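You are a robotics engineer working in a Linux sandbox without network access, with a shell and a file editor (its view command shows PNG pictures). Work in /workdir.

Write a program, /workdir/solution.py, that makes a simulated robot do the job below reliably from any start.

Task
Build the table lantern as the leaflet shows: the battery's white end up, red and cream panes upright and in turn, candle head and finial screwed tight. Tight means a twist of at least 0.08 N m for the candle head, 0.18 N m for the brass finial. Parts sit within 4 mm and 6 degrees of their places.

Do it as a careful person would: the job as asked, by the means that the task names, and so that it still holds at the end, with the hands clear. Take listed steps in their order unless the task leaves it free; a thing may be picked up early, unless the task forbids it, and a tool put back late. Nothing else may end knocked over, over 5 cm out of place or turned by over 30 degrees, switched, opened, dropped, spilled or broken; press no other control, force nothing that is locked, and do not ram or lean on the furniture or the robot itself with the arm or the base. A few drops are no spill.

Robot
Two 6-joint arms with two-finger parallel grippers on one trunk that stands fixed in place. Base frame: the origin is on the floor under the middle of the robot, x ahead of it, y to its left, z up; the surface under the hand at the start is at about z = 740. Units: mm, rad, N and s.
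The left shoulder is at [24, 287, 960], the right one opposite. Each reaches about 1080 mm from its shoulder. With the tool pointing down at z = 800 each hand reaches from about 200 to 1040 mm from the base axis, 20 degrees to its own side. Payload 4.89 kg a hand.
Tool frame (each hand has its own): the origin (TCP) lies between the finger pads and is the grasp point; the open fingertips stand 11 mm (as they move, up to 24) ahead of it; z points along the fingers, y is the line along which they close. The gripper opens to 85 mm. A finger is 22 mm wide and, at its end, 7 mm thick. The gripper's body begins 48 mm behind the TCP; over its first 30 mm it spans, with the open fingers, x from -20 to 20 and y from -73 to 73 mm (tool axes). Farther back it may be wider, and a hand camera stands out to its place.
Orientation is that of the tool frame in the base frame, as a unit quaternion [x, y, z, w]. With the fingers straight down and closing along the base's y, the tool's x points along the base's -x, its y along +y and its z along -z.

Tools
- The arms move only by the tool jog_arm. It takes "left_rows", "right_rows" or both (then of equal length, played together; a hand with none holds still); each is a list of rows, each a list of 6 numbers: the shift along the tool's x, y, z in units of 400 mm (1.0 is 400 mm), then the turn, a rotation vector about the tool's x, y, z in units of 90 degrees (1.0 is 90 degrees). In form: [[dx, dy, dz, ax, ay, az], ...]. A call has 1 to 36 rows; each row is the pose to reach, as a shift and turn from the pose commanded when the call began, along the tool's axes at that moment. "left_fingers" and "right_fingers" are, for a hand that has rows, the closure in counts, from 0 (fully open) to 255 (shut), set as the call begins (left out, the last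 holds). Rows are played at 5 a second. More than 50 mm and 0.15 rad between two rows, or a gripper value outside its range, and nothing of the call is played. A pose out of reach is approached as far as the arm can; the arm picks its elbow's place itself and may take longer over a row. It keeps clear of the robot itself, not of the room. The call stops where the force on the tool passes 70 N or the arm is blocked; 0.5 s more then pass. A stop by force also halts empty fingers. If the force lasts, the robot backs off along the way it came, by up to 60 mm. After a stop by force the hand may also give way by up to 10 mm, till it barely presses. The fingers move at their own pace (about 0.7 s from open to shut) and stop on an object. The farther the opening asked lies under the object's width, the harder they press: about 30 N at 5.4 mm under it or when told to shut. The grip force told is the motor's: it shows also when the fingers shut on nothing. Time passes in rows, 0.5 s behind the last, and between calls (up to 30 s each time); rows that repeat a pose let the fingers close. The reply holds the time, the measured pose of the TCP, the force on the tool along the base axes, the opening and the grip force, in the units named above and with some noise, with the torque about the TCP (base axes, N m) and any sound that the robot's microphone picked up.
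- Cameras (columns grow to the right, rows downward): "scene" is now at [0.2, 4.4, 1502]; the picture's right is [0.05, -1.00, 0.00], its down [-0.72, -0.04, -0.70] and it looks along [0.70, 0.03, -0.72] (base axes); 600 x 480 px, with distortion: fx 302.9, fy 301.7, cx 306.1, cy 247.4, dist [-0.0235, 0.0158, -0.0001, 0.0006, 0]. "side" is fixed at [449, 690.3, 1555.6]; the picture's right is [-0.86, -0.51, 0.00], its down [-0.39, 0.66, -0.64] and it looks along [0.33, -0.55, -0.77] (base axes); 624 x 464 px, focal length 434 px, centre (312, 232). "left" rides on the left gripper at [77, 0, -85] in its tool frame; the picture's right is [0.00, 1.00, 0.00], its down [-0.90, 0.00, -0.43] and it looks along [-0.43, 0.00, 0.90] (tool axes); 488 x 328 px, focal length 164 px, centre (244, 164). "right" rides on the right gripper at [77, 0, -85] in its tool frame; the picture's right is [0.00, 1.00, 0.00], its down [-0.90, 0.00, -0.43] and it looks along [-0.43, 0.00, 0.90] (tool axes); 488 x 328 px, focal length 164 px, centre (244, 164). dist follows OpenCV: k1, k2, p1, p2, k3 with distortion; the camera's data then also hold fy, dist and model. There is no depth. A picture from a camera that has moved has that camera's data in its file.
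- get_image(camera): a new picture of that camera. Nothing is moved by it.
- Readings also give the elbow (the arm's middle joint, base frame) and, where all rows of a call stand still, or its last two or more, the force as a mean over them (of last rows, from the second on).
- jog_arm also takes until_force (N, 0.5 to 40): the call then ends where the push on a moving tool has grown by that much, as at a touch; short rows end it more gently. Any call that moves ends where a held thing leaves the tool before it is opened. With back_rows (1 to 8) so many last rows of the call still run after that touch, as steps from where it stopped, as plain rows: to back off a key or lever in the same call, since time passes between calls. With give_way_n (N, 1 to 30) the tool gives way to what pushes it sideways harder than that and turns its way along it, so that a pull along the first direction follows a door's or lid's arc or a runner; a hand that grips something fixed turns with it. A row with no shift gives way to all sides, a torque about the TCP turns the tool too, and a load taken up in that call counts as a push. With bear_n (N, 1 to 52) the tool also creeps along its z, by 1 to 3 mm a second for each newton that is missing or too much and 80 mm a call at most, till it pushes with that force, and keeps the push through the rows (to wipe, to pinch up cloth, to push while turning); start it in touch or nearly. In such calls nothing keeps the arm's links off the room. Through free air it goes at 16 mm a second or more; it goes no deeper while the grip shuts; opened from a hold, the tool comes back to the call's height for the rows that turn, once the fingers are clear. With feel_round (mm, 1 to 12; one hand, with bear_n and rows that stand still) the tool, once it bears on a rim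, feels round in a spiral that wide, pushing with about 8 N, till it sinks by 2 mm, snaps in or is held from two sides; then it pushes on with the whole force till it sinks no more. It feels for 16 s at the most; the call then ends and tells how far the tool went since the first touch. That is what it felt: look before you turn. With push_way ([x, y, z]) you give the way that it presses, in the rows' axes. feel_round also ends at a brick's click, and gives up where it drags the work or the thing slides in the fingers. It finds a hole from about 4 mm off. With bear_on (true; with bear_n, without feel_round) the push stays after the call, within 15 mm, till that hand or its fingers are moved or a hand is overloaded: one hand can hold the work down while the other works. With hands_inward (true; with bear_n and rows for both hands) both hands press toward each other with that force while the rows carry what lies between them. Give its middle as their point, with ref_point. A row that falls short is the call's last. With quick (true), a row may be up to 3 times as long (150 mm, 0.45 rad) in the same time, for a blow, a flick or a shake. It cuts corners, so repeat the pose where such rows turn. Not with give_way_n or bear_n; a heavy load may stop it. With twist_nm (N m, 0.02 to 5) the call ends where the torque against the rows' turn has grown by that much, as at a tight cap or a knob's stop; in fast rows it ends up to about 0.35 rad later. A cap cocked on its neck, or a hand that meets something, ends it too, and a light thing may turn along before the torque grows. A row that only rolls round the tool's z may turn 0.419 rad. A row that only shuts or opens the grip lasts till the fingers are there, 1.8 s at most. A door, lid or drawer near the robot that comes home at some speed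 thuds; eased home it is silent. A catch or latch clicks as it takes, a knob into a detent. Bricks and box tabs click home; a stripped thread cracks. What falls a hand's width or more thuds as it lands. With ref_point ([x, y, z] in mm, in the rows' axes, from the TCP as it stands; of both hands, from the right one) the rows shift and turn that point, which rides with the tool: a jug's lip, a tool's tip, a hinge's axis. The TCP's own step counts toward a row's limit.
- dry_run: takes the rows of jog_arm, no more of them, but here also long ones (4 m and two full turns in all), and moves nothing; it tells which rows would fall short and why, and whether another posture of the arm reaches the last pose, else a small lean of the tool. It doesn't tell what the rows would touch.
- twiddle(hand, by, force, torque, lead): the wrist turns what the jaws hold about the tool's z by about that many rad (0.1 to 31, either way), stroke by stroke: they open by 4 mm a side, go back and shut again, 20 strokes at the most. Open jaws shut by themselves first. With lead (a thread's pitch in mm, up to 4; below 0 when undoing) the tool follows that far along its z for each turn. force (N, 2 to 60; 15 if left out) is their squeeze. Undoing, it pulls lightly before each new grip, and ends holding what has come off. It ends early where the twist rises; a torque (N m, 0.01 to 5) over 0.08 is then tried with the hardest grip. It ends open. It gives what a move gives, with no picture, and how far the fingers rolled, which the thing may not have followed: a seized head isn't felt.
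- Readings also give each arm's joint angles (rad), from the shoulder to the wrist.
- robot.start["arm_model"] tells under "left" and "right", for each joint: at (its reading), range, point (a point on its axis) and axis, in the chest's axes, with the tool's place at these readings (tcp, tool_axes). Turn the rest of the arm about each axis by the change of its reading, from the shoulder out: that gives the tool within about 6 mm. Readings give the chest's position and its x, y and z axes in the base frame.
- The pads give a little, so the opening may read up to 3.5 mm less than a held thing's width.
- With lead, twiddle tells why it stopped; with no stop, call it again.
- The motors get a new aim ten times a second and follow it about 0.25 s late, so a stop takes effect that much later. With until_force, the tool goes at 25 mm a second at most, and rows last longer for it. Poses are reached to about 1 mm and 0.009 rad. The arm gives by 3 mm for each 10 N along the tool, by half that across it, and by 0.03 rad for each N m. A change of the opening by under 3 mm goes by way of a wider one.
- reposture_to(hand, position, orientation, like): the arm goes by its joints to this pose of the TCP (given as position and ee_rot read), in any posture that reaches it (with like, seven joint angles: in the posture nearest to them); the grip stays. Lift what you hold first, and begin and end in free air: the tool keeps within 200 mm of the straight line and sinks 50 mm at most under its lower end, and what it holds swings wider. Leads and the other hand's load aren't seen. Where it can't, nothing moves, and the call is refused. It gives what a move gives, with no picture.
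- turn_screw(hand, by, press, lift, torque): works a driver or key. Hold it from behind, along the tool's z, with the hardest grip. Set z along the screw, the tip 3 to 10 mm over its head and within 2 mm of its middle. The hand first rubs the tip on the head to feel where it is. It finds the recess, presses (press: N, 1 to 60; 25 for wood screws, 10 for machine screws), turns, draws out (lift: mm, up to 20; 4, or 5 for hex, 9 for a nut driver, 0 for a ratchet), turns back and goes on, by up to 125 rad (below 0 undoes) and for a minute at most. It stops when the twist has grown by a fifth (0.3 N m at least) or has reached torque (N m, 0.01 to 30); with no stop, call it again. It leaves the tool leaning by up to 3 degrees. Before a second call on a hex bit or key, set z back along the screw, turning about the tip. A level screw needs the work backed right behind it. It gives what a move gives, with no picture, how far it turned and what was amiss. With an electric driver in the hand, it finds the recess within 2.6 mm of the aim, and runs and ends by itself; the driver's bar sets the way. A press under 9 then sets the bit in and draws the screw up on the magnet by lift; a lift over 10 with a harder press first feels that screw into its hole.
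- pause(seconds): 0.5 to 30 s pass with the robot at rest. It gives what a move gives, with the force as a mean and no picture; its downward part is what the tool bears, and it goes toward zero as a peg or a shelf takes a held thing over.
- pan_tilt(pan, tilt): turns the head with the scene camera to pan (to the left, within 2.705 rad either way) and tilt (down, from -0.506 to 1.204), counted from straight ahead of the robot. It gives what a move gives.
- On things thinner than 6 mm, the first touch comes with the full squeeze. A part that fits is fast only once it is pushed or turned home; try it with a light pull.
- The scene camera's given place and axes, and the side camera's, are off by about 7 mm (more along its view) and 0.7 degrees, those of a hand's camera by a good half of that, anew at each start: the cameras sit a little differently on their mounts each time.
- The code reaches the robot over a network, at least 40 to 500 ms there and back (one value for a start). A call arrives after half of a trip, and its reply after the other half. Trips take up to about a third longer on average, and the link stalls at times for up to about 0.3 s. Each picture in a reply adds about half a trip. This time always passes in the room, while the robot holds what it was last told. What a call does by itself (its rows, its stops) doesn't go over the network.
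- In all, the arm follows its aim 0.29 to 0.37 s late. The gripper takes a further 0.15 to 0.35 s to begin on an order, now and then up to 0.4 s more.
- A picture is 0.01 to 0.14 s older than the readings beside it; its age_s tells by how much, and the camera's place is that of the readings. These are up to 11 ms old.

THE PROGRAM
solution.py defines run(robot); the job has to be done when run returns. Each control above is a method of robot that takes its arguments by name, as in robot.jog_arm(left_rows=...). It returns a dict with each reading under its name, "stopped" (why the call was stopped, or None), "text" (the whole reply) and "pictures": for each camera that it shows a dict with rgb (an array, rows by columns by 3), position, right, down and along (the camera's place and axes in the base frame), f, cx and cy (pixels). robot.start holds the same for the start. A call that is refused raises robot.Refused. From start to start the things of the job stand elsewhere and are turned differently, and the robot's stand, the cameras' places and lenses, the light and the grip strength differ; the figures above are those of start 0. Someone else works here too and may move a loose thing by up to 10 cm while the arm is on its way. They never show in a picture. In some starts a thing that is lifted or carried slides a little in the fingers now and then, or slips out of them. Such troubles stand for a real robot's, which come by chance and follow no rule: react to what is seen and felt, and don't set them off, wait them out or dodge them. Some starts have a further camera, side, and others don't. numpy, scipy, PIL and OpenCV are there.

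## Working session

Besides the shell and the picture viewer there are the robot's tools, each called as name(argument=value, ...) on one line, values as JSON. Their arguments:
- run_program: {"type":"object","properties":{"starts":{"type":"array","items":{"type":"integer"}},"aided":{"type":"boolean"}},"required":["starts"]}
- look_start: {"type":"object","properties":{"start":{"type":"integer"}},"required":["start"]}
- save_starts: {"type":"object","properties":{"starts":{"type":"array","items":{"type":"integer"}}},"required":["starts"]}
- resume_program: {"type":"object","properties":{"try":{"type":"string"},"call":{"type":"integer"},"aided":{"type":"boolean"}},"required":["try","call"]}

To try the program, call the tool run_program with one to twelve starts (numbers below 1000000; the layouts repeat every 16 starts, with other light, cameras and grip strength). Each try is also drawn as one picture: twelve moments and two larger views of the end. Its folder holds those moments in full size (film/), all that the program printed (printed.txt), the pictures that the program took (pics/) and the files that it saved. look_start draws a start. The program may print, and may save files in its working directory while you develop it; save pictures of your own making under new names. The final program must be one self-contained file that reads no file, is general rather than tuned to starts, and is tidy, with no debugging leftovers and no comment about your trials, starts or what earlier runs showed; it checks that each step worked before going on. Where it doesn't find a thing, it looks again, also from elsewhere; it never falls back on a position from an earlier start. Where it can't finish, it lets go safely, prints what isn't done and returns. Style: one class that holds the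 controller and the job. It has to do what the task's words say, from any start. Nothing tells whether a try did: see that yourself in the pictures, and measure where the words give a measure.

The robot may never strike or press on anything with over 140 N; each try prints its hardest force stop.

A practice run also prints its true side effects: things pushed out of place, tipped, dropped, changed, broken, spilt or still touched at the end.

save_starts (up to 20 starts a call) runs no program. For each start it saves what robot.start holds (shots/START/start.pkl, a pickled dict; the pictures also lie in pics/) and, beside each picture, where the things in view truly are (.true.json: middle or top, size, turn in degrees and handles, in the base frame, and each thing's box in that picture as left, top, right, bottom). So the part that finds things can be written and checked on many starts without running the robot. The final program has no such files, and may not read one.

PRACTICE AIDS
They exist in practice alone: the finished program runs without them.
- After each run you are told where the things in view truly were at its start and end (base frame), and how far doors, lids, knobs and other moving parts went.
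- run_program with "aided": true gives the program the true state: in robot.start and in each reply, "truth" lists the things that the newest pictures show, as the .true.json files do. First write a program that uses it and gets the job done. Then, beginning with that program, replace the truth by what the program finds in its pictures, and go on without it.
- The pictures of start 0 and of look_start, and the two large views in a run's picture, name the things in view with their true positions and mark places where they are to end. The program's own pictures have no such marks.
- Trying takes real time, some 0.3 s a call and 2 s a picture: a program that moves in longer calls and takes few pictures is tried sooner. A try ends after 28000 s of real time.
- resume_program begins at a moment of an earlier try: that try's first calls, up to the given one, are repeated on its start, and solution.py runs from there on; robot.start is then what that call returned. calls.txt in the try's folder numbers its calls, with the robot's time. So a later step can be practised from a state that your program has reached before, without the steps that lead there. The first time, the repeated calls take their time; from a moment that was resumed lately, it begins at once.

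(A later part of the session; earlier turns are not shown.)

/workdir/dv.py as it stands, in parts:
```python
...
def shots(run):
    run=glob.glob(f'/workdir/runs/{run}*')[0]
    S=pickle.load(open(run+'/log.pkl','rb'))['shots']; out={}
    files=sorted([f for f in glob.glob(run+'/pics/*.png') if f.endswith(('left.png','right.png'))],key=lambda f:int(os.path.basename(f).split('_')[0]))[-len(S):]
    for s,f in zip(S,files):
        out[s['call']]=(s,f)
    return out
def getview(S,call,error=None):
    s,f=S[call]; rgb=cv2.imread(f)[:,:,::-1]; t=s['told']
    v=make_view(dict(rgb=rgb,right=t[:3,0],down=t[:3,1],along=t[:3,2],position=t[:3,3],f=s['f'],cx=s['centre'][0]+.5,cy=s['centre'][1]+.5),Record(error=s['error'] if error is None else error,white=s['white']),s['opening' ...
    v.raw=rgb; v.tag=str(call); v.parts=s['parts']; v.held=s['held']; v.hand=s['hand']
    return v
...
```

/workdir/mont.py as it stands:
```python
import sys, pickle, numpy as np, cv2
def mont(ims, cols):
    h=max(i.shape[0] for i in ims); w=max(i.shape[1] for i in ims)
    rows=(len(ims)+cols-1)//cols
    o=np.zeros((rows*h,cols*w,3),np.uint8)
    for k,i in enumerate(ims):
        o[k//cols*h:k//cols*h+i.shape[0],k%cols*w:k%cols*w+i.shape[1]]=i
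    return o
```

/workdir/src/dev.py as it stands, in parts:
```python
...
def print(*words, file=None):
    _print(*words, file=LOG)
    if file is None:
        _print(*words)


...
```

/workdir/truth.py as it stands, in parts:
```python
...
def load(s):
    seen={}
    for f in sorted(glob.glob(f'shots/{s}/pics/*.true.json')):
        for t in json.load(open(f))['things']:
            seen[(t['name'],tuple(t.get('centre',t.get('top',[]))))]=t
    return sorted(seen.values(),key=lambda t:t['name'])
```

```bash
cd /workdir; cat lg.py dv.py sv.py; ls runs
```

```text
import sys,glob,re
# lg.py run : condensed log
for r in sorted(glob.glob(f'/workdir/runs/{sys.argv[1]}*')):
    print('==',r); L=open(r+'/log.txt').read().split('\n'); out=[]
    for l in L:
        m=re.search(r'in hand (\S+) (\S+) \[(.*?)\]',l)
        if m and (abs(float(m[1]))>1.6 or float(m[2])<0.6): out.append(l[:150])
        m=re.search(r'track .* s(\S+) n(\d+) \[\s*(\S+)\s+(\S+)\s*\]',l)
        if m and int(m[2])>0 and (float(m[1])<0.6 or abs(float(m[3]))>6 or abs(float(m[4]))>6): out.append(l)
        m=re.search(r'DOWN .*? (\d+) (True|False)',l)
        if m and m[1]!='0': out.append(l)
        m=re.search(r'SEATED .* (\S+) (\S+)$',l)
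        if m and (abs(float(m[1]))>2.3 or float(m[2])<0.5): out.append(l)
        if re.search(r'again|FAILED|DONE|left the tool|sound|calibrated|park |site |NOTE|blocked|70 N|not done',l): out.append(l[:220])
    print('\n'.join(out))
import pickle,time,sys
exec(open('/workdir/src/a_geometry.py').read()); exec(open('/workdir/src/b_vision.py').read())
from mont import mont
import truth
np.set_printoptions(suppress=True,linewidth=200,precision=2)
def load(run,lenses=None):
    L=lenses or {h:Record(error=np.zeros(7),white=None) for h in HANDS}
    out=[]
    for s in pickle.load(open(f'/workdir/runs/{run}/shots.pkl','rb')):
        if s['cam'] in L:
            v=make_view(s,L[s['cam']],s[s['cam']+'_grip_width']); v.tag=s['tag']; v.raw=s['rgb']; out.append(v)
    return out,L
def draw(v,items,sc=2,others=(),crop=True,gain=1):
    im=cv2.resize((np.asarray(v.raw)[:,:,::-1]*float(gain)).clip(0,255).astype(np.uint8),None,fx=sc,fy=sc,interpolation=cv2.INTER_CUBIC); al=[]
    for kind,pose in items:
        e=visible_edges(MODELS[kind] if isinstance(kind,str) else kind,pose,v,others)
        if not len(e.points): continue
        off,sh=edge_offsets(e,1.5); al.append(e.pixels)
        for p,o,s in zip((e.pixels+.5)*sc-.5,off,sh):
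            cv2.circle(im,(int(p[0]*16),int(p[1]*16)),14,(0,255,0) if abs(o)<.9 and s>.25 else (255,0,255),-1,cv2.LINE_AA,4)
    if crop and al:
        al=np.concatenate(al); lo=np.maximum(al.min(0)-12,0)*sc; hi=(al.max(0)+12)*sc
        im=im[int(lo[1]):int(hi[1]),int(lo[0]):int(hi[0])].copy()
    cv2.putText(im,v.tag,(3,14),0,.45,(0,255,255),1)
    return im
def P(p): return f"({p[0,3]:.1f},{p[1,3]:.1f},{p[2,3]:.1f} y{yaw_of(p):.1f} l{lean_of(p):.1f})"
exec(open('/workdir/src/c_controller.py').read())
import glob,os
def shots(run):
    run=glob.glob(f'/workdir/runs/{run}*')[0]
    S=pickle.load(open(run+'/log.pkl','rb'))['shots']; out={}
    files=sorted([f for f in glob.glob(run+'/pics/*.png') if f.endswith(('left.png','right.png'))],key=lambda f:int(os.path.basename(f).split('_')[0]))[-len(S):]
    for s,f in zip(S,files):
        out[s['call']]=(s,f)
    return out
def getview(S,call,error=None):
    s,f=S[call]; rgb=cv2.imread(f)[:,:,::-1]; t=s['told']
    v=make_view(dict(rgb=rgb,right=t[:3,0],down=t[:3,1],along=t[:3,2],position=t[:3,3],f=s['f'],cx=s['centre'][0]+.5,cy=s['centre'][1]+.5),Record(error=s['error'] if error is None else error,white=s['white']),s['opening'])
    v.raw=rgb; v.tag=str(call); v.parts=s['parts']; v.held=s['held']; v.hand=s['hand']
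    return v
def solids(v,*but): return [pl for n,(k,p,f) in v.parts.items() if n not in but and f not in but for pl in carried_planes(MODELS[k],p)]
def fitto(im,n): 
    k=n/max(im.shape[:2]); return cv2.resize(im,None,fx=k,fy=k,interpolation=cv2.INTER_AREA if k<1 else cv2.INTER_CUBIC)
def shapefit(build,p0,sig,pose,views,others=None):
    p=np.array(p0,float); n=len(p)
    for it,reach in enumerate((4,3,2.5,2,1.5,1.5,1.5)):
        sh=build(p); N=np.diag(np.r_[1/np.array(sig,float)**2,.01,.01,10]); g=np.r_[(np.array(p0)-p)/np.array(sig,float)**2,0,0,0]
        res=[]
        for v in views:
            e=visible_edges(sh,pose,v,others(v) if others else [])
            if not len(e.points): continue
            off,s=edge_offsets(e,reach); J=edge_jacobians(e,pose[:3,3])[0]
            loc=carry(inverse(pose),e.points); idx=np.argmin(np.linalg.norm(loc[:,None]-sh.points[None],axis=2),axis=1)
            cols=[]
            for k in range(n):
                q=p.copy(); q[k]+=.002; s2=build(q)
                if len(s2.points)!=len(sh.points): q[k]-=.004; s2=build(q); d=(sh.points-s2.points)[idx]/.002
                else: d=(s2.points-sh.points)[idx]/.002
                cols.append((J[:,:3]*(d@pose[:3,:3].T)).sum(1))
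            A=np.c_[np.array(cols).T,J[:,(0,1,5)]]; w=e.weight*s/(1+(off/(.3*reach))**2)/.36
            N+=A.T@(A*w[:,None]); g+=A.T@(off*w); res.append(np.sqrt((w*off**2).sum()/w.sum()))
        st=np.linalg.solve(N,g); p+=st[:n]; pose=nudged(pose,np.array([st[n],st[n+1],0,0,0,st[n+2]]),pose[:3,3])
    print(p,np.sqrt(np.diag(np.linalg.inv(N)))[:n],P(pose),np.array(res))
    return build(p),pose
def state(run,mark):
    import base64,zlib
    run=glob.glob(f'/workdir/runs/{run}*')[0]
    call,blob=pickle.load(open(run+'/log.pkl','rb'))['marks'][mark]
    b=LanternBuilder.__new__(LanternBuilder); vars(b).update(pickle.loads(zlib.decompress(base64.b64decode(blob))))
    b.note=lambda *w: print(*[(f"{P(x.pose)} s{x.support:.2f} n{x.seen:.0f}" if isinstance(x,Record) else x) for x in w])
    return b
# sv.py run calls... : montage of logged pictures with model overlay
from dv import *
S=shots(sys.argv[1]); ims=[]; args=sys.argv[2:]
names=[a for a in args if not a.lstrip('-').replace('.','').isdigit()]; calls=[int(a) for a in args if a.isdigit()]
for c in calls:
    v=getview(S,c)
    items=[(k,p) for n,(k,p,f) in v.parts.items() if n in names or k in names]
    if v.held and 'held' in names: items.append((v.parts[v.held[0]][0],v.tool@v.held[2]))
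    im=draw(v,items,3,crop='crop' in names,gain=1.6 if 'gain' in names else 1)
    if 'mid' in names: im=im[3*40:3*300,3*114:3*374].copy(); cv2.putText(im,str(c),(3,24),0,.9,(0,255,255),2)
    ims.append(fitto(im,700 if len(calls)<=2 else 500 if len(calls)<=6 else 380))
cv2.imwrite('v/a.png',mont(ims,2 if len(calls)<=2 else 3 if len(calls)<=6 else 4))
002_start1
003_start0
004_start0
005_start0
006_start0
007_start16
007_start17
007_start18
007_start19
007_start20
007_start21
007_start22
007_start23
008_start0
009_start0
010_start0
011_start0
012_start0
013_start0
014_start0
015_start0
016_start0
017_start0
018_start0
019_start0
020_start0
021_start17
021_start18
022_start19
022_start20
022_start21
022_start22
022_start23
022_start24
022_start25
022_start26
```

```bash
cd /workdir; python3 lg.py 022 | cut -c1-200
```

```text
== /workdir/runs/022_start19
[37] calibrated left 10 [-3.43  2.08  1.87 -2.2   1.82  6.76 -0.34] [0.88 0.87 0.92 0.9  0.82 0.9  0.8  0.85 0.85 0.85]
[58] calibrated right 8 [-0.38  1.22 -0.93 -0.92  3.27  1.19  0.18] [0.95 0.94 0.94 0.89 0.9  0.91 0.96 0.95]
[65]   track candle head (584.2,472.0,740.0 y-0.0 l0.0) s0.58 n32 [-0.75  0.51]
[69] site [675.  50. 740.] 74.29526500383757 717.7220910631078 774.0316530995357
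[69] park chimney [550. -50. 740.] 162.33524843045774
[89] park finial [550. 180. 740.] 68.70552074554455
[158] calibrated right 10 [-0.38  0.95 -1.05 -1.74  3.37 -0.12  0.31] [0.94 0.96 0.95 0.94 0.87 0.88 0.88 0.91 0.93 0.93]
[191]   track candle head (584.4,471.7,740.0 y-0.0 l0.0) s0.46 n31 [ 0.21 -0.25]
[228]   in hand 6.0 0.65 [0.78] pinch [0.57 0.21 5.32] foot [0.59 0.11 5.32] [ 0.06  0.01 -0.  ]
[428]   in hand 3.75 0.55 [0.83] pinch [0.08 0.6  3.77] foot [0.1  0.67 3.77] [-0.04  0.01 -0.49]
[431]   in hand 0.0 0.37 [0.9] pinch [0.18 0.32 3.79] foot [0.23 0.04 3.79] [ 0.15  0.03 -0.18]
[436]   track base (671.7,49.2,740.0 y-27.5 l0.0) s0.59 n381 [-0.37 -0.66]
[436]   in hand -0.0 0.2 [0.98] pinch [0.18 0.45 3.72] foot [0.23 0.15 3.72] [ 0.16  0.03 -0.07]
[439] SEATED pane (735.1,52.4,765.8 y-87.4 l0.1) s0.99 n92 [-0.    0.36 -0.16] 15.75 0.58
[490]   in hand -0.75 0.57 [1.] pinch [ 0.02  0.06 -0.56] foot [ 0.04 -0.25 -0.56] [ 0.17  0.01 -0.21]
[493] SEATED pane (643.3,-6.5,766.4 y-27.3 l0.2) s0.99 n96 [ 0.37 -0.06  0.39] 4.5 0.62
[514]   in hand -2.25 0.58 [0.97] pinch [ 0.15  0.03 -3.2 ] foot [ 0.13  0.16 -3.2 ] [-0.07 -0.01  0.22]
[517] SEATED pane (700.2,105.6,766.1 y-27.2 l0.0) s1.00 n88 [-0.07  0.1   0.08] 5.25 0.63
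[611]   track roof (604.5,-136.8,740.0 y-10.6 l0.0) s0.82 n132 [ 5.94 64.1 ]
the roof has moved; trying again
[635]   in hand 6.0 0.94 [0.98 0.98] pinch [-0.62 -0.    4.78] foot [-0.65 -0.04  4.78] [ 0.04 -0.03  0.07]
DONE 673 cpu 326
== /workdir/runs/022_start20
[37] calibrated left 10 [-2.38  0.35 -1.79  0.89  0.16  1.37 -0.07] [0.92 0.94 0.95 0.93 0.89 0.85 0.86 0.94 0.95 0.95]
[47]   track base (805.5,264.4,740.0 y-28.6 l0.0) s0.55 n168 [0.52 2.1 ]
[49]   track base (811.6,271.1,740.0 y-29.0 l0.0) s0.55 n167 [6.12 6.67]
[49] calibrated right 4 [  0.69  -5.05  -7.03 -15.97  14.07  -0.59   2.81] [0.72 0.64 0.49 0.59]
[54]   track base (807.0,261.9,740.0 y-29.3 l0.0) s0.93 n154 [-4.66 -9.25]
[64]   track base (805.4,265.4,740.0 y-29.0 l0.0) s0.50 n167 [0.76 3.28]
[66] calibrated right 4 [ 1.02 -0.43  6.08  4.62 -1.26  7.15  0.43] [0.88 0.84 0.83 0.87]
[76] site [655.  75. 740.] 96.81881750389866 687.7863040218233 773.9832039521272
[76] park roof [ 680. -165.  740.] 151.70834930329477
[144] calibrated right 10 [ 0.87 -1.01  6.02  1.16 -1.56  4.82  0.23] [0.95 0.94 0.95 0.94 0.87 0.9  0.82 0.9  0.93 0.94]
[163]     < jog_arm heard: thud | stopped in row 8 (left hand): the held thing left the tool; the commanded pose is now the measured one
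the battery slipped out of the fingers; trying again
FAILED 167 KeyError: 'dropped'
== /workdir/runs/022_start21
[21]   track base (788.5,279.9,740.0 y-30.9 l0.0) s0.82 n154 [ 7.67 -5.  ]
[23]   track base (784.4,283.8,740.0 y-30.9 l0.0) s0.50 n160 [-4.13  3.89]
[25]   track base (780.1,283.5,740.0 y-31.1 l0.0) s0.47 n167 [-4.23 -0.33]
[28]   track base (777.6,279.8,740.0 y-31.0 l0.0) s0.50 n159 [-2.57 -3.65]
[31]   track base (774.9,275.5,740.0 y-30.5 l0.0) s0.40 n173 [-2.65 -4.32]
[33]   track base (780.6,272.8,740.0 y-31.2 l0.0) s0.54 n161 [ 3.05 -7.06]
[35]   track base (787.8,275.0,740.0 y-30.8 l0.0) s0.60 n163 [7.12 2.25]
[37]   track base (780.3,271.6,740.0 y-31.1 l0.0) s0.83 n147 [-7.48 -3.41]
[37] calibrated left 10 [-1.86  4.6  -0.15 -7.06  2.58  6.73 -0.16] [0.88 0.87 0.93 0.88 0.83 0.94 0.83 0.89 0.89 0.84]
[42]   track base (776.3,279.1,740.0 y-30.6 l0.0) s0.65 n146 [-6.38  0.97]
[44]   track base (777.8,285.1,740.0 y-31.0 l0.0) s0.53 n156 [1.51 6.01]
[47]   track base (784.0,290.4,740.0 y-30.6 l0.0) s0.50 n167 [6.16 5.28]
[49]   track base (781.7,284.0,740.0 y-31.5 l0.0) s0.54 n170 [-2.34 -6.37]
[49] calibrated right 4 [-2.64 -1.78  3.51 -6.    1.63  3.38  2.56] [0.89 0.73 0.6  0.65]
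[59] site [640. 110. 740.] 84.97037731112607 657.6473218982952 785.6844150166147
[59] park candle head [805. 135. 740.] 188.55614227888444
[80] park finial [645. 290. 740.] 107.34845762624941
[144]   track base (638.7,106.9,740.0 y-17.4 l0.0) s0.59 n163 [ 1.4 -0.8]
[148] calibrated right 10 [-3.96 -0.09 10.28 -1.84 -2.7   2.12  0.14] [0.93 0.89 0.89 0.89 0.85 0.89 0.8  0.88 0.9  0.92]
[211]   in hand 0.0 0.53 [0.76 0.79] pinch [ 0.41  0.   -0.23] foot [ 0.44 -0.03 -0.23] [ 0.02  0.02 -0.  ]
[212]     < jog_arm stopped in row 10 (left hand): the held thing left the tool; the commanded pose is now the measured one
the chimney slipped out of the fingers; trying again
FAILED 216 KeyError: 'dropped'
== /workdir/runs/022_start22
[37] calibrated left 10 [-1.69  0.71 -0.68  1.17  0.12 -1.91  0.35] [0.92 0.96 0.97 0.92 0.92 0.87 0.87 0.93 0.93 0.92]
[49] calibrated right 4 [ 1.14  1.48  0.52 -2.62  1.61  1.04  0.21] [0.88 0.87 0.82 0.89]
[60] site [675.  -5. 740.] 98.1169908194765 747.5627063999381 741.923176616016
[60] park roof [ 680. -235.  740.] 170.54907063518684
[141] calibrated right 10 [ 1.16  1.72  0.05 -1.72  0.9   1.49  0.39] [0.96 0.96 0.96 0.94 0.87 0.88 0.85 0.89 0.92 0.94]
[393]   track pane rack (860.8,18.9,740.0 y20.9 l0.0) s0.80 n65 [ 4.14 -6.4 ]
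[418]   in hand -0.0 0.31 [1.] pinch [-0.09 -0.09  0.14] foot [-0.14 -0.11  0.14] [ 0.01 -0.03  0.03]
[440]   in hand -0.75 0.59 [0.99] pinch [-0.08 -0.   -0.6 ] foot [-0.11  0.18 -0.6 ] [-0.09 -0.02  0.19]
[466]   in hand -0.0 0.43 [1.] pinch [ 0.05 -0.19 -0.56] foot [ 0.01 -0.01 -0.56] [-0.1  -0.02  0.08]
[493]   in hand -0.0 0.16 [1.] pinch [ 0.01 -0.07  0.23] foot [-0.01 -0.06  0.24] [ 0.01 -0.01  0.03]
[520]   in hand -2.25 0.68 [0.99] pinch [-0.71  0.07 -2.46] foot [-0.71  0.04 -2.46] [ 0.04 -0.    0.08]
DONE 645 cpu 312
== /workdir/runs/022_start23
[31]   track base (813.9,101.6,740.0 y-31.0 l0.0) s0.48 n167 [6.5  2.48]
[33]   track base (805.1,105.5,740.0 y-30.6 l0.0) s0.61 n161 [-8.83  3.92]
[37]   track base (806.7,104.6,740.0 y-30.3 l0.0) s0.83 n145 [ 7.34 -0.57]
[37] calibrated left 10 [ 0.4  -4.81  3.17 -2.91  3.99 -1.36 -0.02] [0.9  0.92 0.94 0.91 0.83 0.95 0.83 0.91 0.93 0.88]
[44]   track base (805.2,104.6,740.0 y-30.5 l0.0) s0.57 n152 [4.26 0.01]
[46]   track base (799.0,102.3,740.0 y-30.8 l0.0) s0.54 n182 [-6.23 -2.29]
[48]   track base (800.1,103.3,740.0 y-30.2 l0.0) s0.54 n170 [1.1  1.04]
[50]   track base (801.4,96.6,740.0 y-30.5 l0.0) s0.50 n177 [ 1.26 -6.7 ]
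[52] calibrated right 6 [-2.1  -0.2  -4.39 -7.27 -5.94 -3.04 -0.34] [0.91 0.89 0.91 0.87 0.91 0.88]
[63] site [690.  30. 740.] 74.67214548783907 740.9453421137082 774.2092740338364
[63] park chimney [665. 190. 740.] 87.77005349409693
[85] park finial [740. 235. 740.] 256.39660545603397
[157] calibrated right 10 [-1.98 -0.4  -5.64 -8.77 -6.45 -4.38  0.23] [0.93 0.91 0.92 0.91 0.88 0.89 0.86 0.9  0.93 0.92]
[304]   in hand 3.0 0.85 [0.82] pinch [-0.02  0.29  3.73] foot [-0.04  0.26  3.73] [ 0.02 -0.01  0.14]
[406]   in hand 0.0 0.33 [0.65] pinch [-0.07  0.02 -0.15] foot [-0.08  0.04 -0.15] [-0.01 -0.01  0.02]
[409]   in hand -0.0 0.41 [0.47] pinch [-0.07  0.07 -0.23] foot [-0.07  0.11 -0.23] [-0.02 -0.    0.09]
[415]   in hand 0.0 0.37 [0.54] pinch [-0.08  0.11 -0.3 ] foot [-0.08  0.13 -0.3 ] [-0.01 -0.    0.12]
[418]   in hand 0.0 0.4 [0.58 0.69] pinch [-0.59  0.03 -0.81] foot [ 4.31 -0.06 -0.9 ] [0.05 2.65 0.04]
[431]   track base (690.2,31.3,740.0 y-26.7 l0.0) s0.26 n399 [0.6  0.36]
[431]   in hand 0.0 0.56 [0.64] pinch [-0.56  0.29 -0.84] foot [ 4.35  0.25 -0.93] [0.02 2.66 0.24]
[431] DOWN pane 1 True [ -0.83   0.3  127.83] [-1.72 -6.52 55.53]
[441]   track base (707.7,71.0,740.0 y-10.1 l0.0) s0.87 n291 [18.19 40.09]
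[441]   in hand 0.0 0.39 [0.53] pinch [-0.52  0.23 -0.78] foot [ 4.38  0.   -0.87] [0.13 2.66 0.32]
[441] DOWN pane 2 True [ -0.12   0.76 127.63] [-53.34  30.87  28.56]
[449]   in hand -0.0 0.18 [0.98] pinch [-0.52  0.22 -0.77] foot [ 4.38 -0.01 -0.85] [0.13 2.66 0.26]
[449] DOWN pane 3 False [  0.43  -1.89 127.88] [ 2.25 -3.2  -5.  ]
[456]   in hand -0.0 0.16 [1.] pinch [-0.52  0.23 -0.77] foot [ 4.38 -0.   -0.86] [0.13 2.66 0.25]
[456] DOWN pane 4 False [  1.61  -0.14 129.37] [ 0.81 -1.67 -8.46]
[467]   in hand 0.0 0.14 [0.92] pinch [-0.52  0.26 -0.79] foot [ 4.38  0.02 -0.88] [0.13 2.66 0.26]
[467] DOWN pane 5 False [ -1.93  -0.53 128.37] [-1.28  0.93 -6.77]
[471]   in hand 0.0 0.47 [0.25 0.24] pinch [-0.52  0.14 -0.71] foot [ 4.39 -0.09 -0.79] [0.12 2.66 0.14]
[473]   in hand 0.0 0.51 [0.53] pinch [-0.51  0.1  -0.73] foot [ 4.39 -0.31 -0.82] [0.22 2.65 0.08]
[482]   in hand 0.0 0.17 [1.] pinch [-0.52  0.17 -0.74] foot [ 4.39 -0.24 -0.82] [0.23 2.66 0.13]
[482] DOWN pane 6 False [  0.15  -0.41 128.33] [-0.12 -1.39 -6.58]
[489]   in hand -0.0 0.14 [1.] pinch [-0.52  0.22 -0.75] foot [ 4.39 -0.2  -0.84] [0.23 2.66 0.16]
[489] DOWN pane 7 False [  1.87   2.1  128.63] [ 3.18  1.13 -8.33]
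[495]   in hand -0.0 0.13 [0.25] pinch [-0.52  0.24 -0.75] foot [ 4.39 -0.18 -0.84] [0.23 2.66 0.17]
[495] DOWN pane 8 False [ -1.16  -2.69 127.65] [-0.23 -3.34 -7.53]
[501]   in hand 0.0 0.15 [0.83] pinch [-0.52  0.22 -0.75] foot [ 4.39 -0.2  -0.84] [0.23 2.66 0.16]
[501] DOWN pane 9 False [ -1.58   2.68 129.65] [-1.82  1.19 -7.8 ]
[511]   in hand -0.0 0.15 [0.76] pinch [-0.52  0.2  -0.77] foot [ 4.39 -0.22 -0.85] [0.23 2.66 0.1 ]
[511] DOWN pane 10 False [  1.53  -2.74 127.75] [ 1.5  -4.14 -6.38]
[518]   in hand -0.0 0.17 [0.89] pinch [-0.52  0.15 -0.73] foot [ 4.39 -0.27 -0.82] [ 0.23  2.65 -0.01]
[518] DOWN pane 11 False [  2.86  -0.53 128.16] [ 2.97 -0.75 -6.71]
[524]   in hand 0.0 0.13 [0.25] pinch [-0.52  0.2  -0.74] foot [ 4.39 -0.23 -0.82] [0.23 2.65 0.02]
[524] DOWN pane 12 False [ -2.98  -0.05 128.73] [-3.42  0.38 -7.55]
the pane does not go into its place; trying again
[528]   in hand 0.0 0.51 [0.5] pinch [-0.51  0.25 -0.74] foot [ 4.4  -0.37 -0.82] [ 0.33  2.65 -0.07]
[534]   in hand -0.0 0.18 [1.] pinch [-0.51  0.2  -0.72] foot [ 4.4  -0.42 -0.8 ] [ 0.33  2.65 -0.16]
[538]   in hand 0.0 0.47 [0.23 0.23] pinch [-0.52  0.2  -0.69] foot [ 4.39 -0.39 -0.78] [ 0.32  2.65 -0.12]
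[540]   in hand 0.0 0.5 [0.52] pinch [-0.51  0.37 -0.73] foot [ 4.4  -0.2  -0.81] [ 0.31  2.65 -0.17]
[545]   in hand -0.0 0.34 [0.95] pinch [-0.52  0.29 -0.7 ] foot [ 4.39 -0.28 -0.78] [ 0.3   2.65 -0.33]
[545] DOWN pane 1 True [  0.4    0.01 127.92] [ 0.94 -1.61 10.89]
[548] SEATED pane (766.1,92.5,765.6 y110.6 l0.2) s1.00 n89 [ 0.08 -0.47 -0.36] 13.5 0.56
[567]   in hand 3.0 0.54 [0.98] pinch [-0.03  0.26  3.18] foot [-0.1   0.09  3.18] [ 0.09 -0.04  0.  ]
[600] SEATED pane (696.3,9.1,766.0 y-10.3 l0.0) s1.00 n88 [-0.06 -0.03  0.03] 6.0 0.62
[628]   in hand -1.5 0.55 [0.92] pinch [-0.7  -0.11 -2.48] foot [-0.74 -0.44 -2.47] [ 0.1  -0.02 -0.26]
[655] SEATED pane (648.7,50.2,766.2 y-70.6 l0.0) s1.00 n91 [-0.04  0.13  0.24] 5.25 0.62
[718]   track roof (628.1,-234.2,740.0 y-24.8 l0.0) s0.95 n125 [ 0.81 -6.22]
DONE 765 cpu 349
== /workdir/runs/022_start24
[24]   track base (750.4,200.7,740.0 y-31.3 l0.0) s0.50 n156 [-2.73 -3.9 ]
[29]   track base (754.3,196.2,740.0 y-31.3 l0.0) s0.44 n157 [ 3.55 -0.38]
[32]   track base (758.1,197.2,740.0 y-31.4 l0.0) s0.69 n169 [7.28 0.59]
[34]   track base (758.0,196.4,740.0 y-31.0 l0.0) s0.51 n160 [-0.1  -0.71]
[36]   track base (756.4,203.7,740.0 y-31.5 l0.0) s0.58 n161 [-1.61  7.23]
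[38] calibrated left 10 [ 2.99  0.71 -3.54 -1.22  6.98  3.71  0.17] [0.93 0.95 0.93 0.95 0.84 0.89 0.88 0.91 0.92 0.92]
[51] calibrated right 4 [-0.75  4.25  1.51  1.4   2.62 -1.09  0.04] [0.94 0.87 0.86 0.87]
[62] site [640.  95. 740.] 75.61773425132115 664.8496070541066 775.6448929761608
[62] park chimney [ 760. -225.  740.] 300.3501453110887
[87] park finial [660. 300. 740.] 248.42028246182952
[156] calibrated right 10 [-0.09  4.06  0.93 -0.73  0.89 -0.85  0.2 ] [0.95 0.89 0.95 0.9  0.85 0.88 0.86 0.92 0.93 0.93]
[240]   track post rack (863.1,448.9,740.0 y5.5 l0.0) s0.78 n68 [3.7  6.36]
[251]     < jog_arm heard: thud | stopped in row 20 (left hand): the held thing left the tool; the commanded pose is now the measured one
the post slipped out of the fingers; trying again
FAILED 255 KeyError: 'dropped'
== /workdir/runs/022_start25
[24]   track base (810.0,183.3,740.0 y-2.5 l0.0) s0.42 n162 [ 3.1 -5.8]
[29]   track base (816.6,188.9,740.0 y-0.7 l0.0) s0.38 n152 [ 5.66 -2.64]
[32]   track base (821.1,199.1,740.0 y-1.9 l0.0) s0.61 n166 [10.2   7.62]
[34]   track base (812.1,194.9,740.0 y-2.0 l0.0) s0.48 n161 [-9.01 -4.23]
[36]   track base (808.7,192.9,740.0 y-1.9 l0.0) s0.52 n163 [-3.42 -2.03]
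[38] calibrated left 10 [ 0.52 -2.37  6.66  3.39 -5.12  4.21  0.  ] [0.9  0.91 0.96 0.89 0.86 0.89 0.86 0.94 0.93 0.94]
[45]   track base (814.9,189.8,740.0 y-2.5 l0.0) s0.58 n170 [ 4.37 -1.17]
[51]   track base (811.2,191.1,740.0 y-2.4 l0.0) s0.58 n171 [-0.97 -0.54]
[51] calibrated right 4 [ 0.52 -0.05  2.32  5.99 -0.55 -3.67  0.22] [0.94 0.87 0.87 0.83]
[61] site [655. -35. 740.] 97.46925810608803 749.0327095661444 708.6959855960805
[61] park roof [ 705. -260.  740.] 206.6592098692128
[133] calibrated right 10 [ 0.99 -0.03  2.03  5.03 -2.38 -2.25  0.32] [0.95 0.94 0.95 0.92 0.86 0.91 0.84 0.9  0.91 0.94]
[252]   in hand 9.0 0.76 [0.74] pinch [-0.08 -0.08  8.32] foot [-0.1   0.15  8.32] [-0.11 -0.01  0.22]
the post slipped out of the fingers; trying again
FAILED 324 KeyError: 'dropped'
== /workdir/runs/022_start26
[24]   track base (766.5,60.7,740.0 y-8.1 l0.0) s0.57 n163 [0.69 1.38]
[37] calibrated left 10 [ 0.52  2.53  5.12  8.23 -4.48  2.14  0.21] [0.94 0.95 0.95 0.92 0.93 0.87 0.86 0.94 0.94 0.93]
[52]   track base (765.8,58.0,740.0 y-7.7 l0.0) s0.55 n156 [ 4.47 -1.54]
[55]   track base (767.0,55.8,740.0 y-7.7 l0.0) s0.53 n171 [ 1.22 -2.14]
[57]   track base (768.4,59.8,740.0 y-8.0 l0.0) s0.49 n157 [1.36 3.97]
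[61] calibrated right 10 [ 1.7   1.41  5.75  1.1   2.86 -0.92  0.  ] [0.89 0.88 0.9  0.89 0.87 0.91 0.82 0.87 0.92 0.91]
[72] site [690.  30. 740.] 48.63243678159728 740.9453421137082 774.2092740338364
[72] park finial [545. 135. 740.] 90.76093872318982
[346]   in hand -0.75 0.54 [0.86] pinch [ 0.09 -0.06 -0.58] foot [ 0.11 -0.1  -0.58] [0.02 0.01 0.1 ]
[450]   in hand 3.75 0.57 [0.65] pinch [0.02 0.3  3.83] foot [0.03 0.32 3.83] [-0.01  0.   -0.12]
[460] SEATED pane (626.7,29.4,767.2 y92.3 l0.2) s0.95 n81 [-0.1   0.4   1.21] 3.0 0.62
[472]   in hand 0.0 0.55 [0.95] pinch [-0.   -0.    0.06] foot [-0.01 -0.05  0.06] [ 0.02 -0.01 -0.18]
[497]     < jog_arm stopped in row 11 (left hand): the held thing left the tool; the commanded pose is now the measured one
the crown slipped out of the fingers; trying again
FAILED 501 KeyError: 'dropped'
```

```bash
cd /workdir; awk -F'[][]' '$2>=392 && $2<=450' runs/022_start23/log.txt | cut -c1-220; grep -n "mishap\|slipp" -B12 runs/022_start25/log.txt | cut -c1-200 | tail -30
```

```text
[393]   redness 30 0.9008181
[393]   redness 54 0.7835843
[393]   redness 82 0.44236025
[393]   redness 71 0.0
[393]   redness 50 0.0
[393]   redness 57 0.0
[393] plan pane ('right', 106, 0, 0, 55)
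[396]   track pane rack (842.8,-196.9,740.0 y-1.6 l0.0) s0.76 n61 [ 0.88 -0.58]
[396]   in rack (845.4,-109.1,746.0 y-2.0 l2.8) s0.98 n86 [ 0.29  0.33 -0.  ]
[396]   in rack (844.3,-144.1,746.0 y-2.0 l2.8) s0.96 n87 [ 0.27  0.07 -0.  ]
[396]   in rack (842.9,-179.2,746.0 y-1.9 l2.9) s0.94 n72 [-0.15 -0.06  0.  ]
[396]   in rack (841.7,-214.3,746.0 y-1.9 l2.8) s0.95 n91 [-0.76 -0.05  0.  ]
[396]   in rack (840.5,-249.3,746.0 y-1.6 l2.8) s0.94 n93 [-0.68 -0.04  0.  ]
[396]   in rack (838.6,-284.3,746.0 y-1.5 l4.6) s0.94 n93 [-1.7   0.09 -0.  ]
[398]   track pane rack (842.7,-195.0,740.0 y-1.9 l0.0) s0.89 n71 [-0.17  1.94]
[398]   in rack (845.6,-107.5,746.0 y-2.1 l1.9) s0.97 n107 [ 0.06 -0.27  0.01]
[398]   in rack (843.9,-142.7,746.0 y-2.0 l2.1) s0.96 n92 [-0.48 -0.52  0.03]
[398]   in rack (842.6,-177.5,746.0 y-2.1 l2.0) s0.88 n57 [-0.25 -0.25  0.01]
[398]   in rack (841.1,-212.5,746.0 y-2.0 l1.9) s0.92 n94 [-0.28 -0.15  0.01]
[398]   in rack (839.4,-247.3,746.0 y-1.7 l3.7) s0.87 n94 [-0.67  0.07 -0.  ]
[398]   in rack (838.0,-282.4,746.0 y-1.6 l3.9) s0.91 n94 [-0.04 -0.1   0.01]
[404]   gripped 3.9 20.3 [-0.4 -1.5 -0.5]
[405]   lifted 3.9 [-0.3  1.3 -0.2]
[406]   in hand 0.0 0.33 [0.65] pinch [-0.07  0.02 -0.15] foot [-0.08  0.04 -0.15] [-0.01 -0.01  0.02]
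[409]   track base (689.1,31.0,740.0 y-26.7 l0.0) s0.88 n386 [-0.09  0.04]
[409]   in hand -0.0 0.41 [0.47] pinch [-0.07  0.07 -0.23] foot [-0.07  0.11 -0.23] [-0.02 -0.    0.09]
[414]     < jog_arm stopped in row 9 (right hand): touch
[415]   track base (689.1,30.8,740.0 y-26.7 l0.0) s0.79 n398 [-0.06 -0.16]
[415]   in hand 0.0 0.37 [0.54] pinch [-0.08  0.11 -0.3 ] foot [-0.08  0.13 -0.3 ] [-0.01 -0.    0.12]
[415] DOWN pane 0 True [ -0.52  -0.29 128.38] [ 0.32 -1.56 23.13]
[418]   track base (689.2,31.0,740.0 y-26.6 l0.0) s0.82 n316 [0.16 0.2 ]
[418]   in hand 0.0 0.4 [0.58 0.69] pinch [-0.59  0.03 -0.81] foot [ 4.31 -0.06 -0.9 ] [0.05 2.65 0.04]
[420]   track base (689.6,30.9,740.0 y-26.7 l0.0) s0.91 n392 [ 0.32 -0.1 ]
[420]   in hand 0.0 0.73 [0.68] pinch [-0.56  0.07 -0.84] foot [ 4.35  0.05 -0.93] [0.02 2.66 0.12]
[430]     < jog_arm stopped in row 20 (right hand): touch
[431]   poor base (690.2,31.3,740.0 y-26.7 l0.0) s0.26 n399
[431]   candidate base 0.43 (711.3,61.3,740.0 y-11.1 l0.0) s0.35 n332
[431]   track base (690.2,31.3,740.0 y-26.7 l0.0) s0.26 n399 [0.6  0.36]
[431]   in hand 0.0 0.56 [0.64] pinch [-0.56  0.29 -0.84] foot [ 4.35  0.25 -0.93] [0.02 2.66 0.24]
[431] DOWN pane 1 True [ -0.83   0.3  127.83] [-1.72 -6.52 55.53]
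[440]     < jog_arm stopped in row 8 (right hand): touch
[441]   poor base (690.4,30.3,740.0 y-27.2 l0.0) s0.19 n395
[441]   candidate base 0.45 (707.7,71.0,740.0 y-10.1 l0.0) s0.87 n291
[441]   track base (707.7,71.0,740.0 y-10.1 l0.0) s0.87 n291 [18.19 40.09]
[441]   in hand 0.0 0.39 [0.53] pinch [-0.52  0.23 -0.78] foot [ 4.38  0.   -0.87] [0.13 2.66 0.32]
[441] DOWN pane 2 True [ -0.12   0.76 127.63] [-53.34  30.87  28.56]
[449]   track base (707.0,70.9,740.0 y-9.9 l0.0) s0.76 n366 [-0.72 -0.12]
[449]   in hand -0.0 0.18 [0.98] pinch [-0.52  0.22 -0.77] foot [ 4.38 -0.01 -0.85] [0.13 2.66 0.26]
[449] DOWN pane 3 False [  0.43  -1.89 127.88] [ 2.25 -3.2  -5.  ]
249:[319] MARK mishap 319 t 869.9
--
255-  File "solution.py", line 1259, in set_in
256-    self.travel(hand, within_reach(hand, tool_over(0, 0, rise + 30)))
257-    ~~~~~~~~~~~^^^^^^^^^^^^^^^^^^^^^^^^^^^^^^^^^^^^^^^^^^^^^^^^^^^^^^
258-  File "solution.py", line 827, in travel
259-    self.cross(hand, goal)
260-    ~~~~~~~~~~^^^^^^^^^^^^
261-  File "solution.py", line 855, in cross
262-    self.glide(hand, *best[2], goal, step=30 if loaded else 45)
263-    ~~~~~~~~~~^^^^^^^^^^^^^^^^^^^^^^^^^^^^^^^^^^^^^^^^^^^^^^^^^
264-  File "solution.py", line 784, in glide
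265-    stopped = self.play(hand, poses[1:] + poses[-1:])
266-  File "solution.py", line 771, in play
267:    raise RuntimeError(f"the {kind} slipped out of the fingers")
268:RuntimeError: the post slipped out of the fingers
--
271-
272-Traceback (most recent call last):
273-  File "solution.py", line 1495, in run
274-    script(b)
275-    ~~~~~~^^^
276-  File "solution.py", line 1508, in script
277-    b.build()
278-    ~~~~~~~^^
279-  File "solution.py", line 1413, in build
280-    self.persist(self.install, part, seat)
281-    ~~~~~~~~~~~~^^^^^^^^^^^^^^^^^^^^^^^^^^
282-  File "solution.py", line 1369, in persist
283:    self.recover(part, str(mishap))
```

```bash
cd /workdir; python3 sv.py 022_start23 406 409 415 418 431 441 held mid
```

```text
(no output)
```

View /workdir/v/a.png

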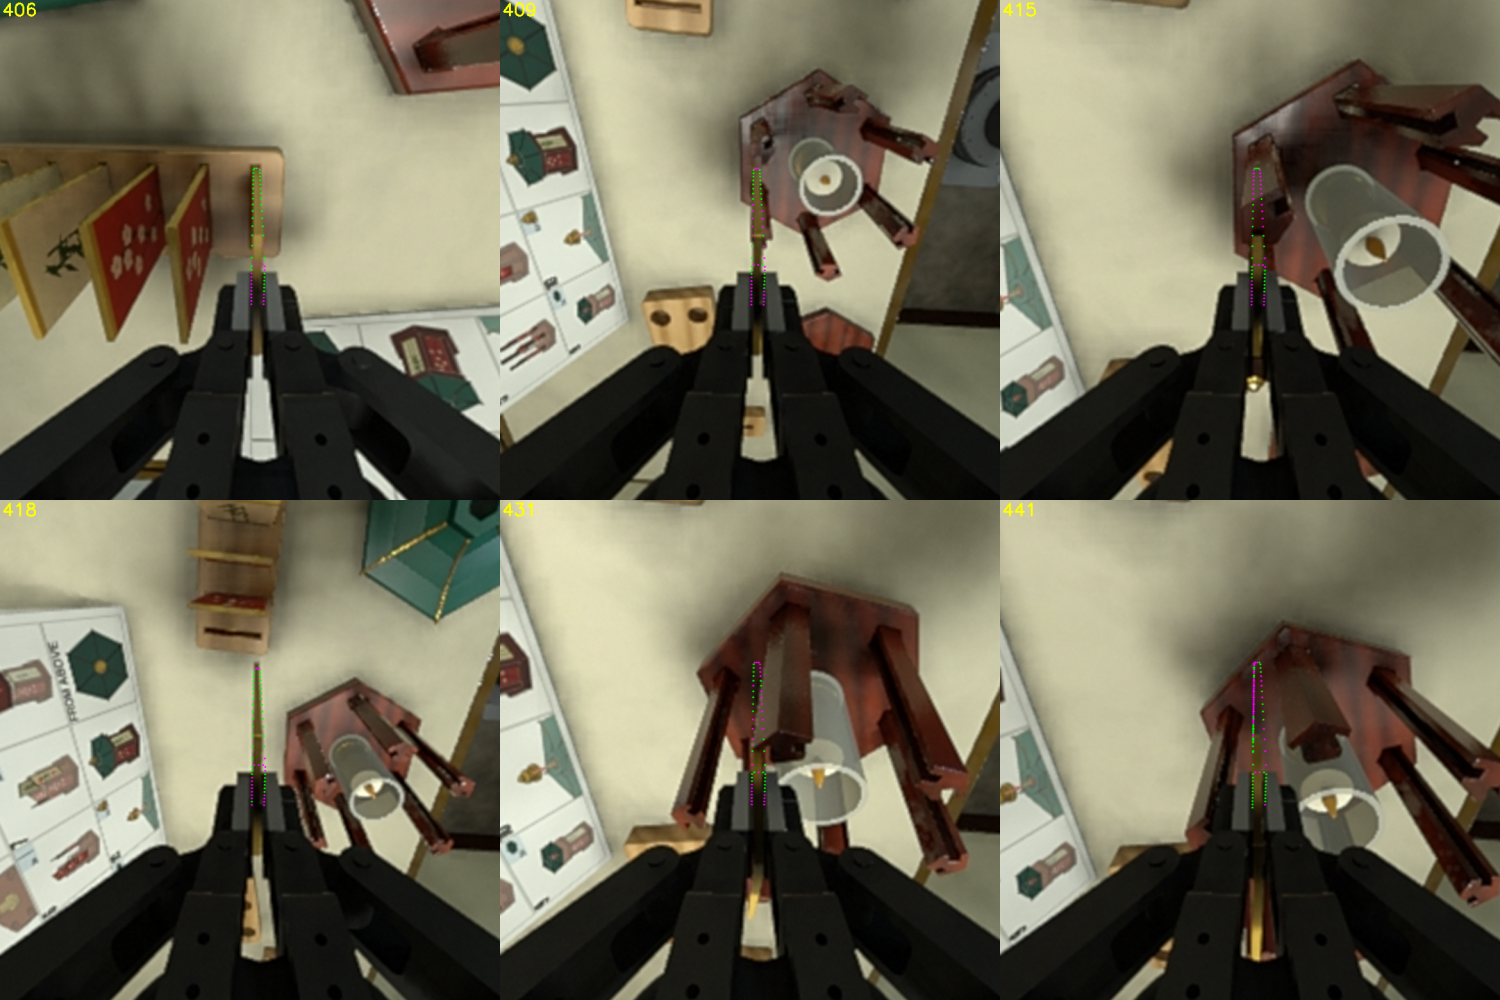

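```bash
cd /workdir; cat > t14.py <<'E'
from dv import *
ims=[]
for run in ('022_start20','022_start21','022_start24','022_start25','022_start26','021_start17'):
    S=shots(run); calls=sorted(S)[-3:]
    print(run,calls)
    for c in calls[1:]:
        v=getview(S,c); im=v.raw[:,:,::-1].copy(); cv2.putText(im,run[-2:]+' '+str(c),(3,14),0,.5,(0,255,255),1); ims.append(im)
cv2.imwrite('v/a.png',mont(ims,3))
E
python3 t14.py; sed -n 155,170p runs/022_start20/calls.txt | cut -c1-250; ls runs/022_start20 runs/022_start20/film; cat truth.py | head -30
```

```text
022_start20 [161, 165, 167]
022_start21 [211, 214, 216]
022_start24 [250, 253, 255]
022_start25 [318, 321, 324]
022_start26 [496, 499, 501]
021_start17 [533, 536, 538]
155 440.8 s jog_arm
156 443.4 s jog_arm
157 444.7 s jog_arm
158 445.8 s jog_arm
159 447.6 s jog_arm
160 449.5 s jog_arm
161 449.7 s get_image
162 462.7 s jog_arm
163 464.9 s jog_arm
164 467.0 s jog_arm
165 467.2 s get_image
166 470.7 s jog_arm
167 470.9 s get_image
runs/022_start20:
calls.txt
film
film.png
log.pkl
log.txt
pics
printed.txt
solution.py

runs/022_start20/film:
00_0s.png
01_22s.png
02_70s.png
03_91s.png
04_115s.png
05_140s.png
06_187s.png
07_234s.png
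08_278s.png
09_332s.png
10_422s.png
11_471s.png
import json,glob
def load(s):
    seen={}
    for f in sorted(glob.glob(f'shots/{s}/pics/*.true.json')):
        for t in json.load(open(f))['things']:
            seen[(t['name'],tuple(t.get('centre',t.get('top',[]))))]=t
    return sorted(seen.values(),key=lambda t:t['name'])
```

View /workdir/v/a.png

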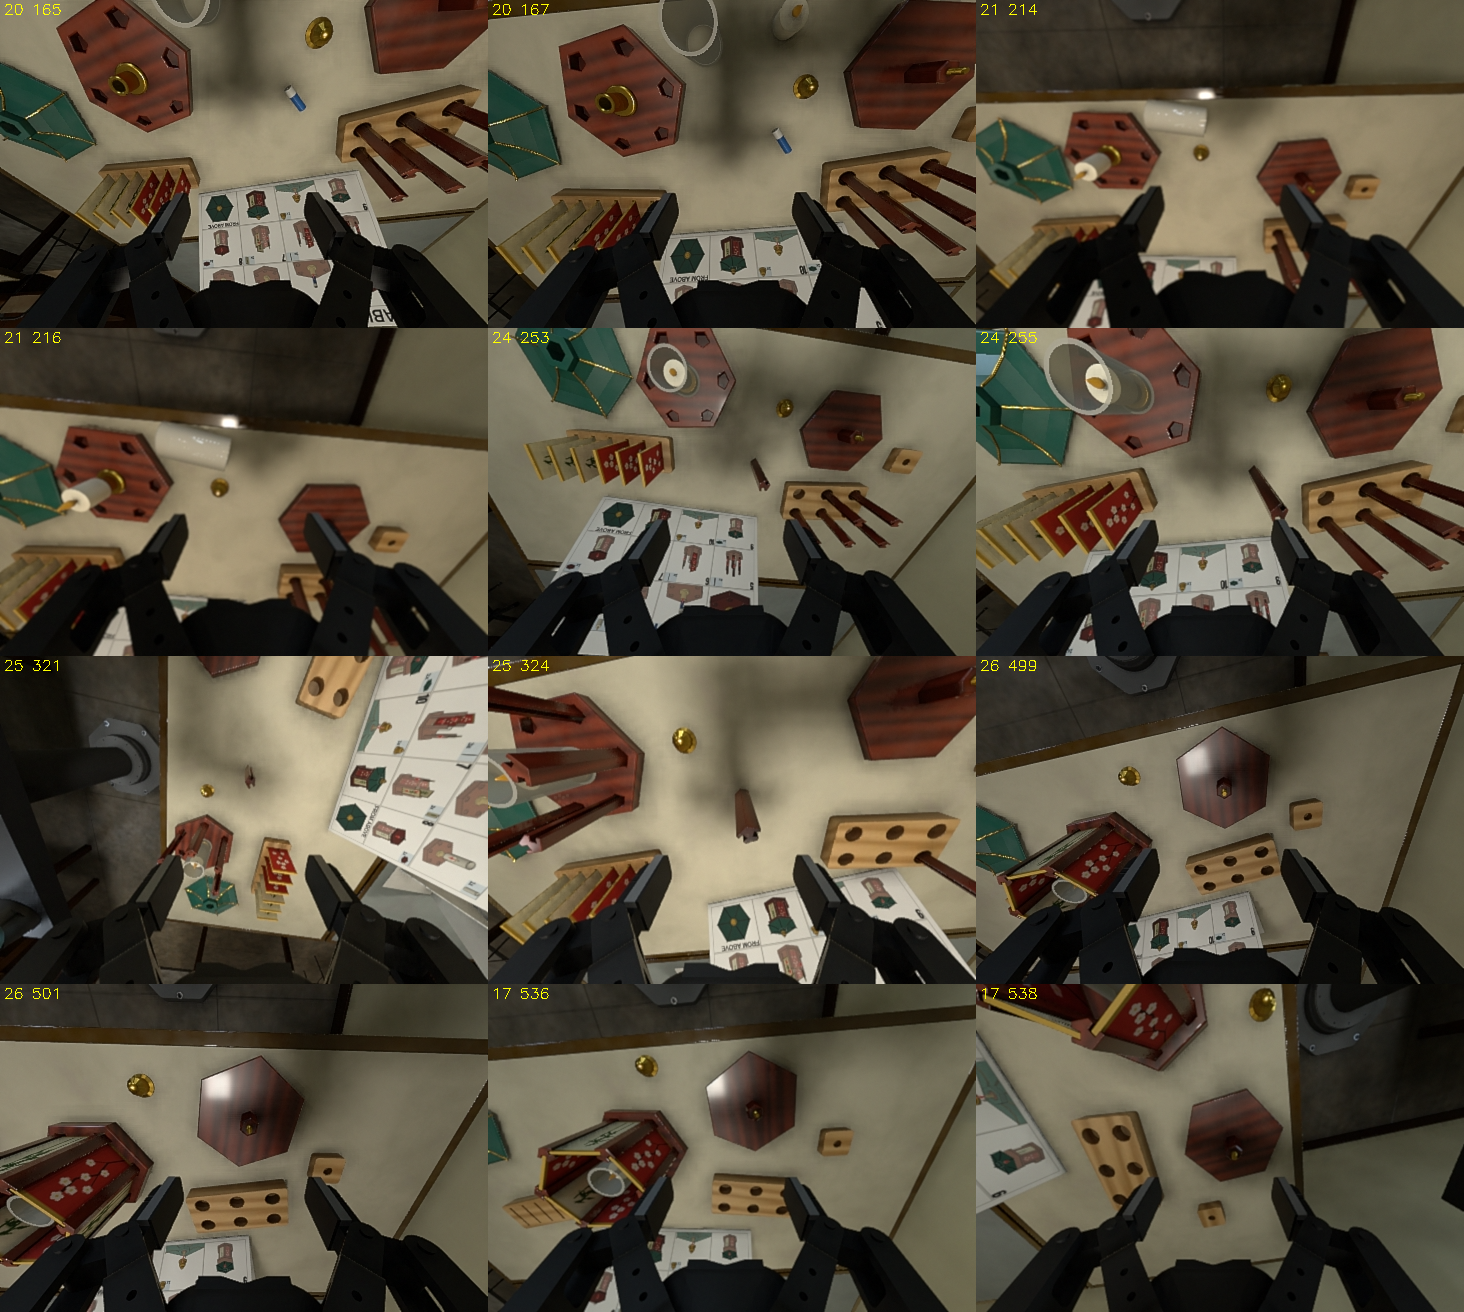

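```bash
cd /workdir; python3 - <<'E'
import truth,glob,os,collections
c=collections.Counter()
for s in sorted(os.listdir('shots'),key=int):
    T=truth.load(s)
    c.update(set(t['name'] for t in T))
    print(s,[({k:v for k,v in t.items() if k not in('box','name')}) for t in T if 'block' in t['name'] or 'stand' in t['name']][:1])
print(c)
E
grep -h SEATED runs/02[12]*/log.txt | python3 -c "
import sys,re,collections
d=collections.defaultdict(list)
for l in sys.stdin:
    m=re.search(r'SEATED (.*?) \(.* s(\S+) n(\d+) \[(.*)\]',l); d[m[1]].append((float(m[2]),int(m[3]),max(abs(float(x)) for x in m[4].split())))
for k,v in d.items(): print(k,len(v),sorted(x[0] for x in v)[:6],min(x[1] for x in v),sorted(x[2] for x in v)[-3:])
"
grep -h "DOWN" runs/02[12]*/log.txt | python3 -c "
import sys,re,collections
d=collections.defaultdict(list)
for l in sys.stdin:
    m=re.search(r'DOWN (.*?) (\d+) (\w+) \[(.*?)\] \[(.*)\]',l)
    if m[2]=='0': d[m[1]].append(float(m[5].split()[2]))
for k,v in d.items(): print(k,sorted(round(x,1) for x in v))
"
```

```text
0 []
1 []
2 []
3 []
4 []
5 []
6 []
7 []
8 []
9 []
10 []
11 []
12 []
13 []
14 []
15 []
Counter({'lantern post': 16, 'red lantern pane': 16, 'lantern crown': 16, 'cream lantern pane': 16, 'blue battery': 16, 'frosted chimney': 16, 'lantern base': 16})
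battery [0.7, 2.3, 2.4, 2.9, 3.3, 3.4, 3.7, 5.2, 7.0]
candle head [4.2, 4.3, 4.3, 4.7, 4.8, 5.1, 5.2, 5.3, 6.1]
chimney [1.2, 1.3, 1.4, 1.5, 1.5, 1.6, 1.6, 1.8]
post [-1.0, -0.6, -0.5, -0.2, -0.2, -0.2, -0.2, -0.1, -0.0, 0.1, 0.1, 0.1, 0.1, 0.1, 0.1, 0.2, 0.2, 0.2, 0.2, 0.3, 0.3, 0.4, 0.5, 0.5, 0.5, 0.6, 0.6, 0.6, 0.6, 0.6, 0.6, 0.6, 0.7, 0.8, 0.8, 0.9, 1.0, 1.1, 1.2, 3.2]
pane [-6.4, -3.8, -1.1, -0.5, -0.5, -0.2, -0.2, -0.1, -0.1, 0.4, 0.4, 0.5, 0.5, 0.6, 0.6, 0.7, 0.7, 0.8, 1.3, 1.6, 1.8, 1.8, 2.5, 2.6, 2.9, 2.9, 3.0, 3.1, 3.5, 5.1, 23.1]
crown [0.1, 0.1, 0.3]
roof [1.3, 1.6, 1.6]
finial [7.6, 7.9, 9.0]Traceback (most recent call last):
  File "<string>", line 5, in <module>
    m=re.search(r'SEATED (.*?) \(.* s(\S+) n(\d+) \[(.*)\]',l); d[m[1]].append((float(m[2]),int(m[3]),max(abs(float(x)) for x in m[4].split())))
                                                                  ~^^^
TypeError: 'NoneType' object is not subscriptable
```

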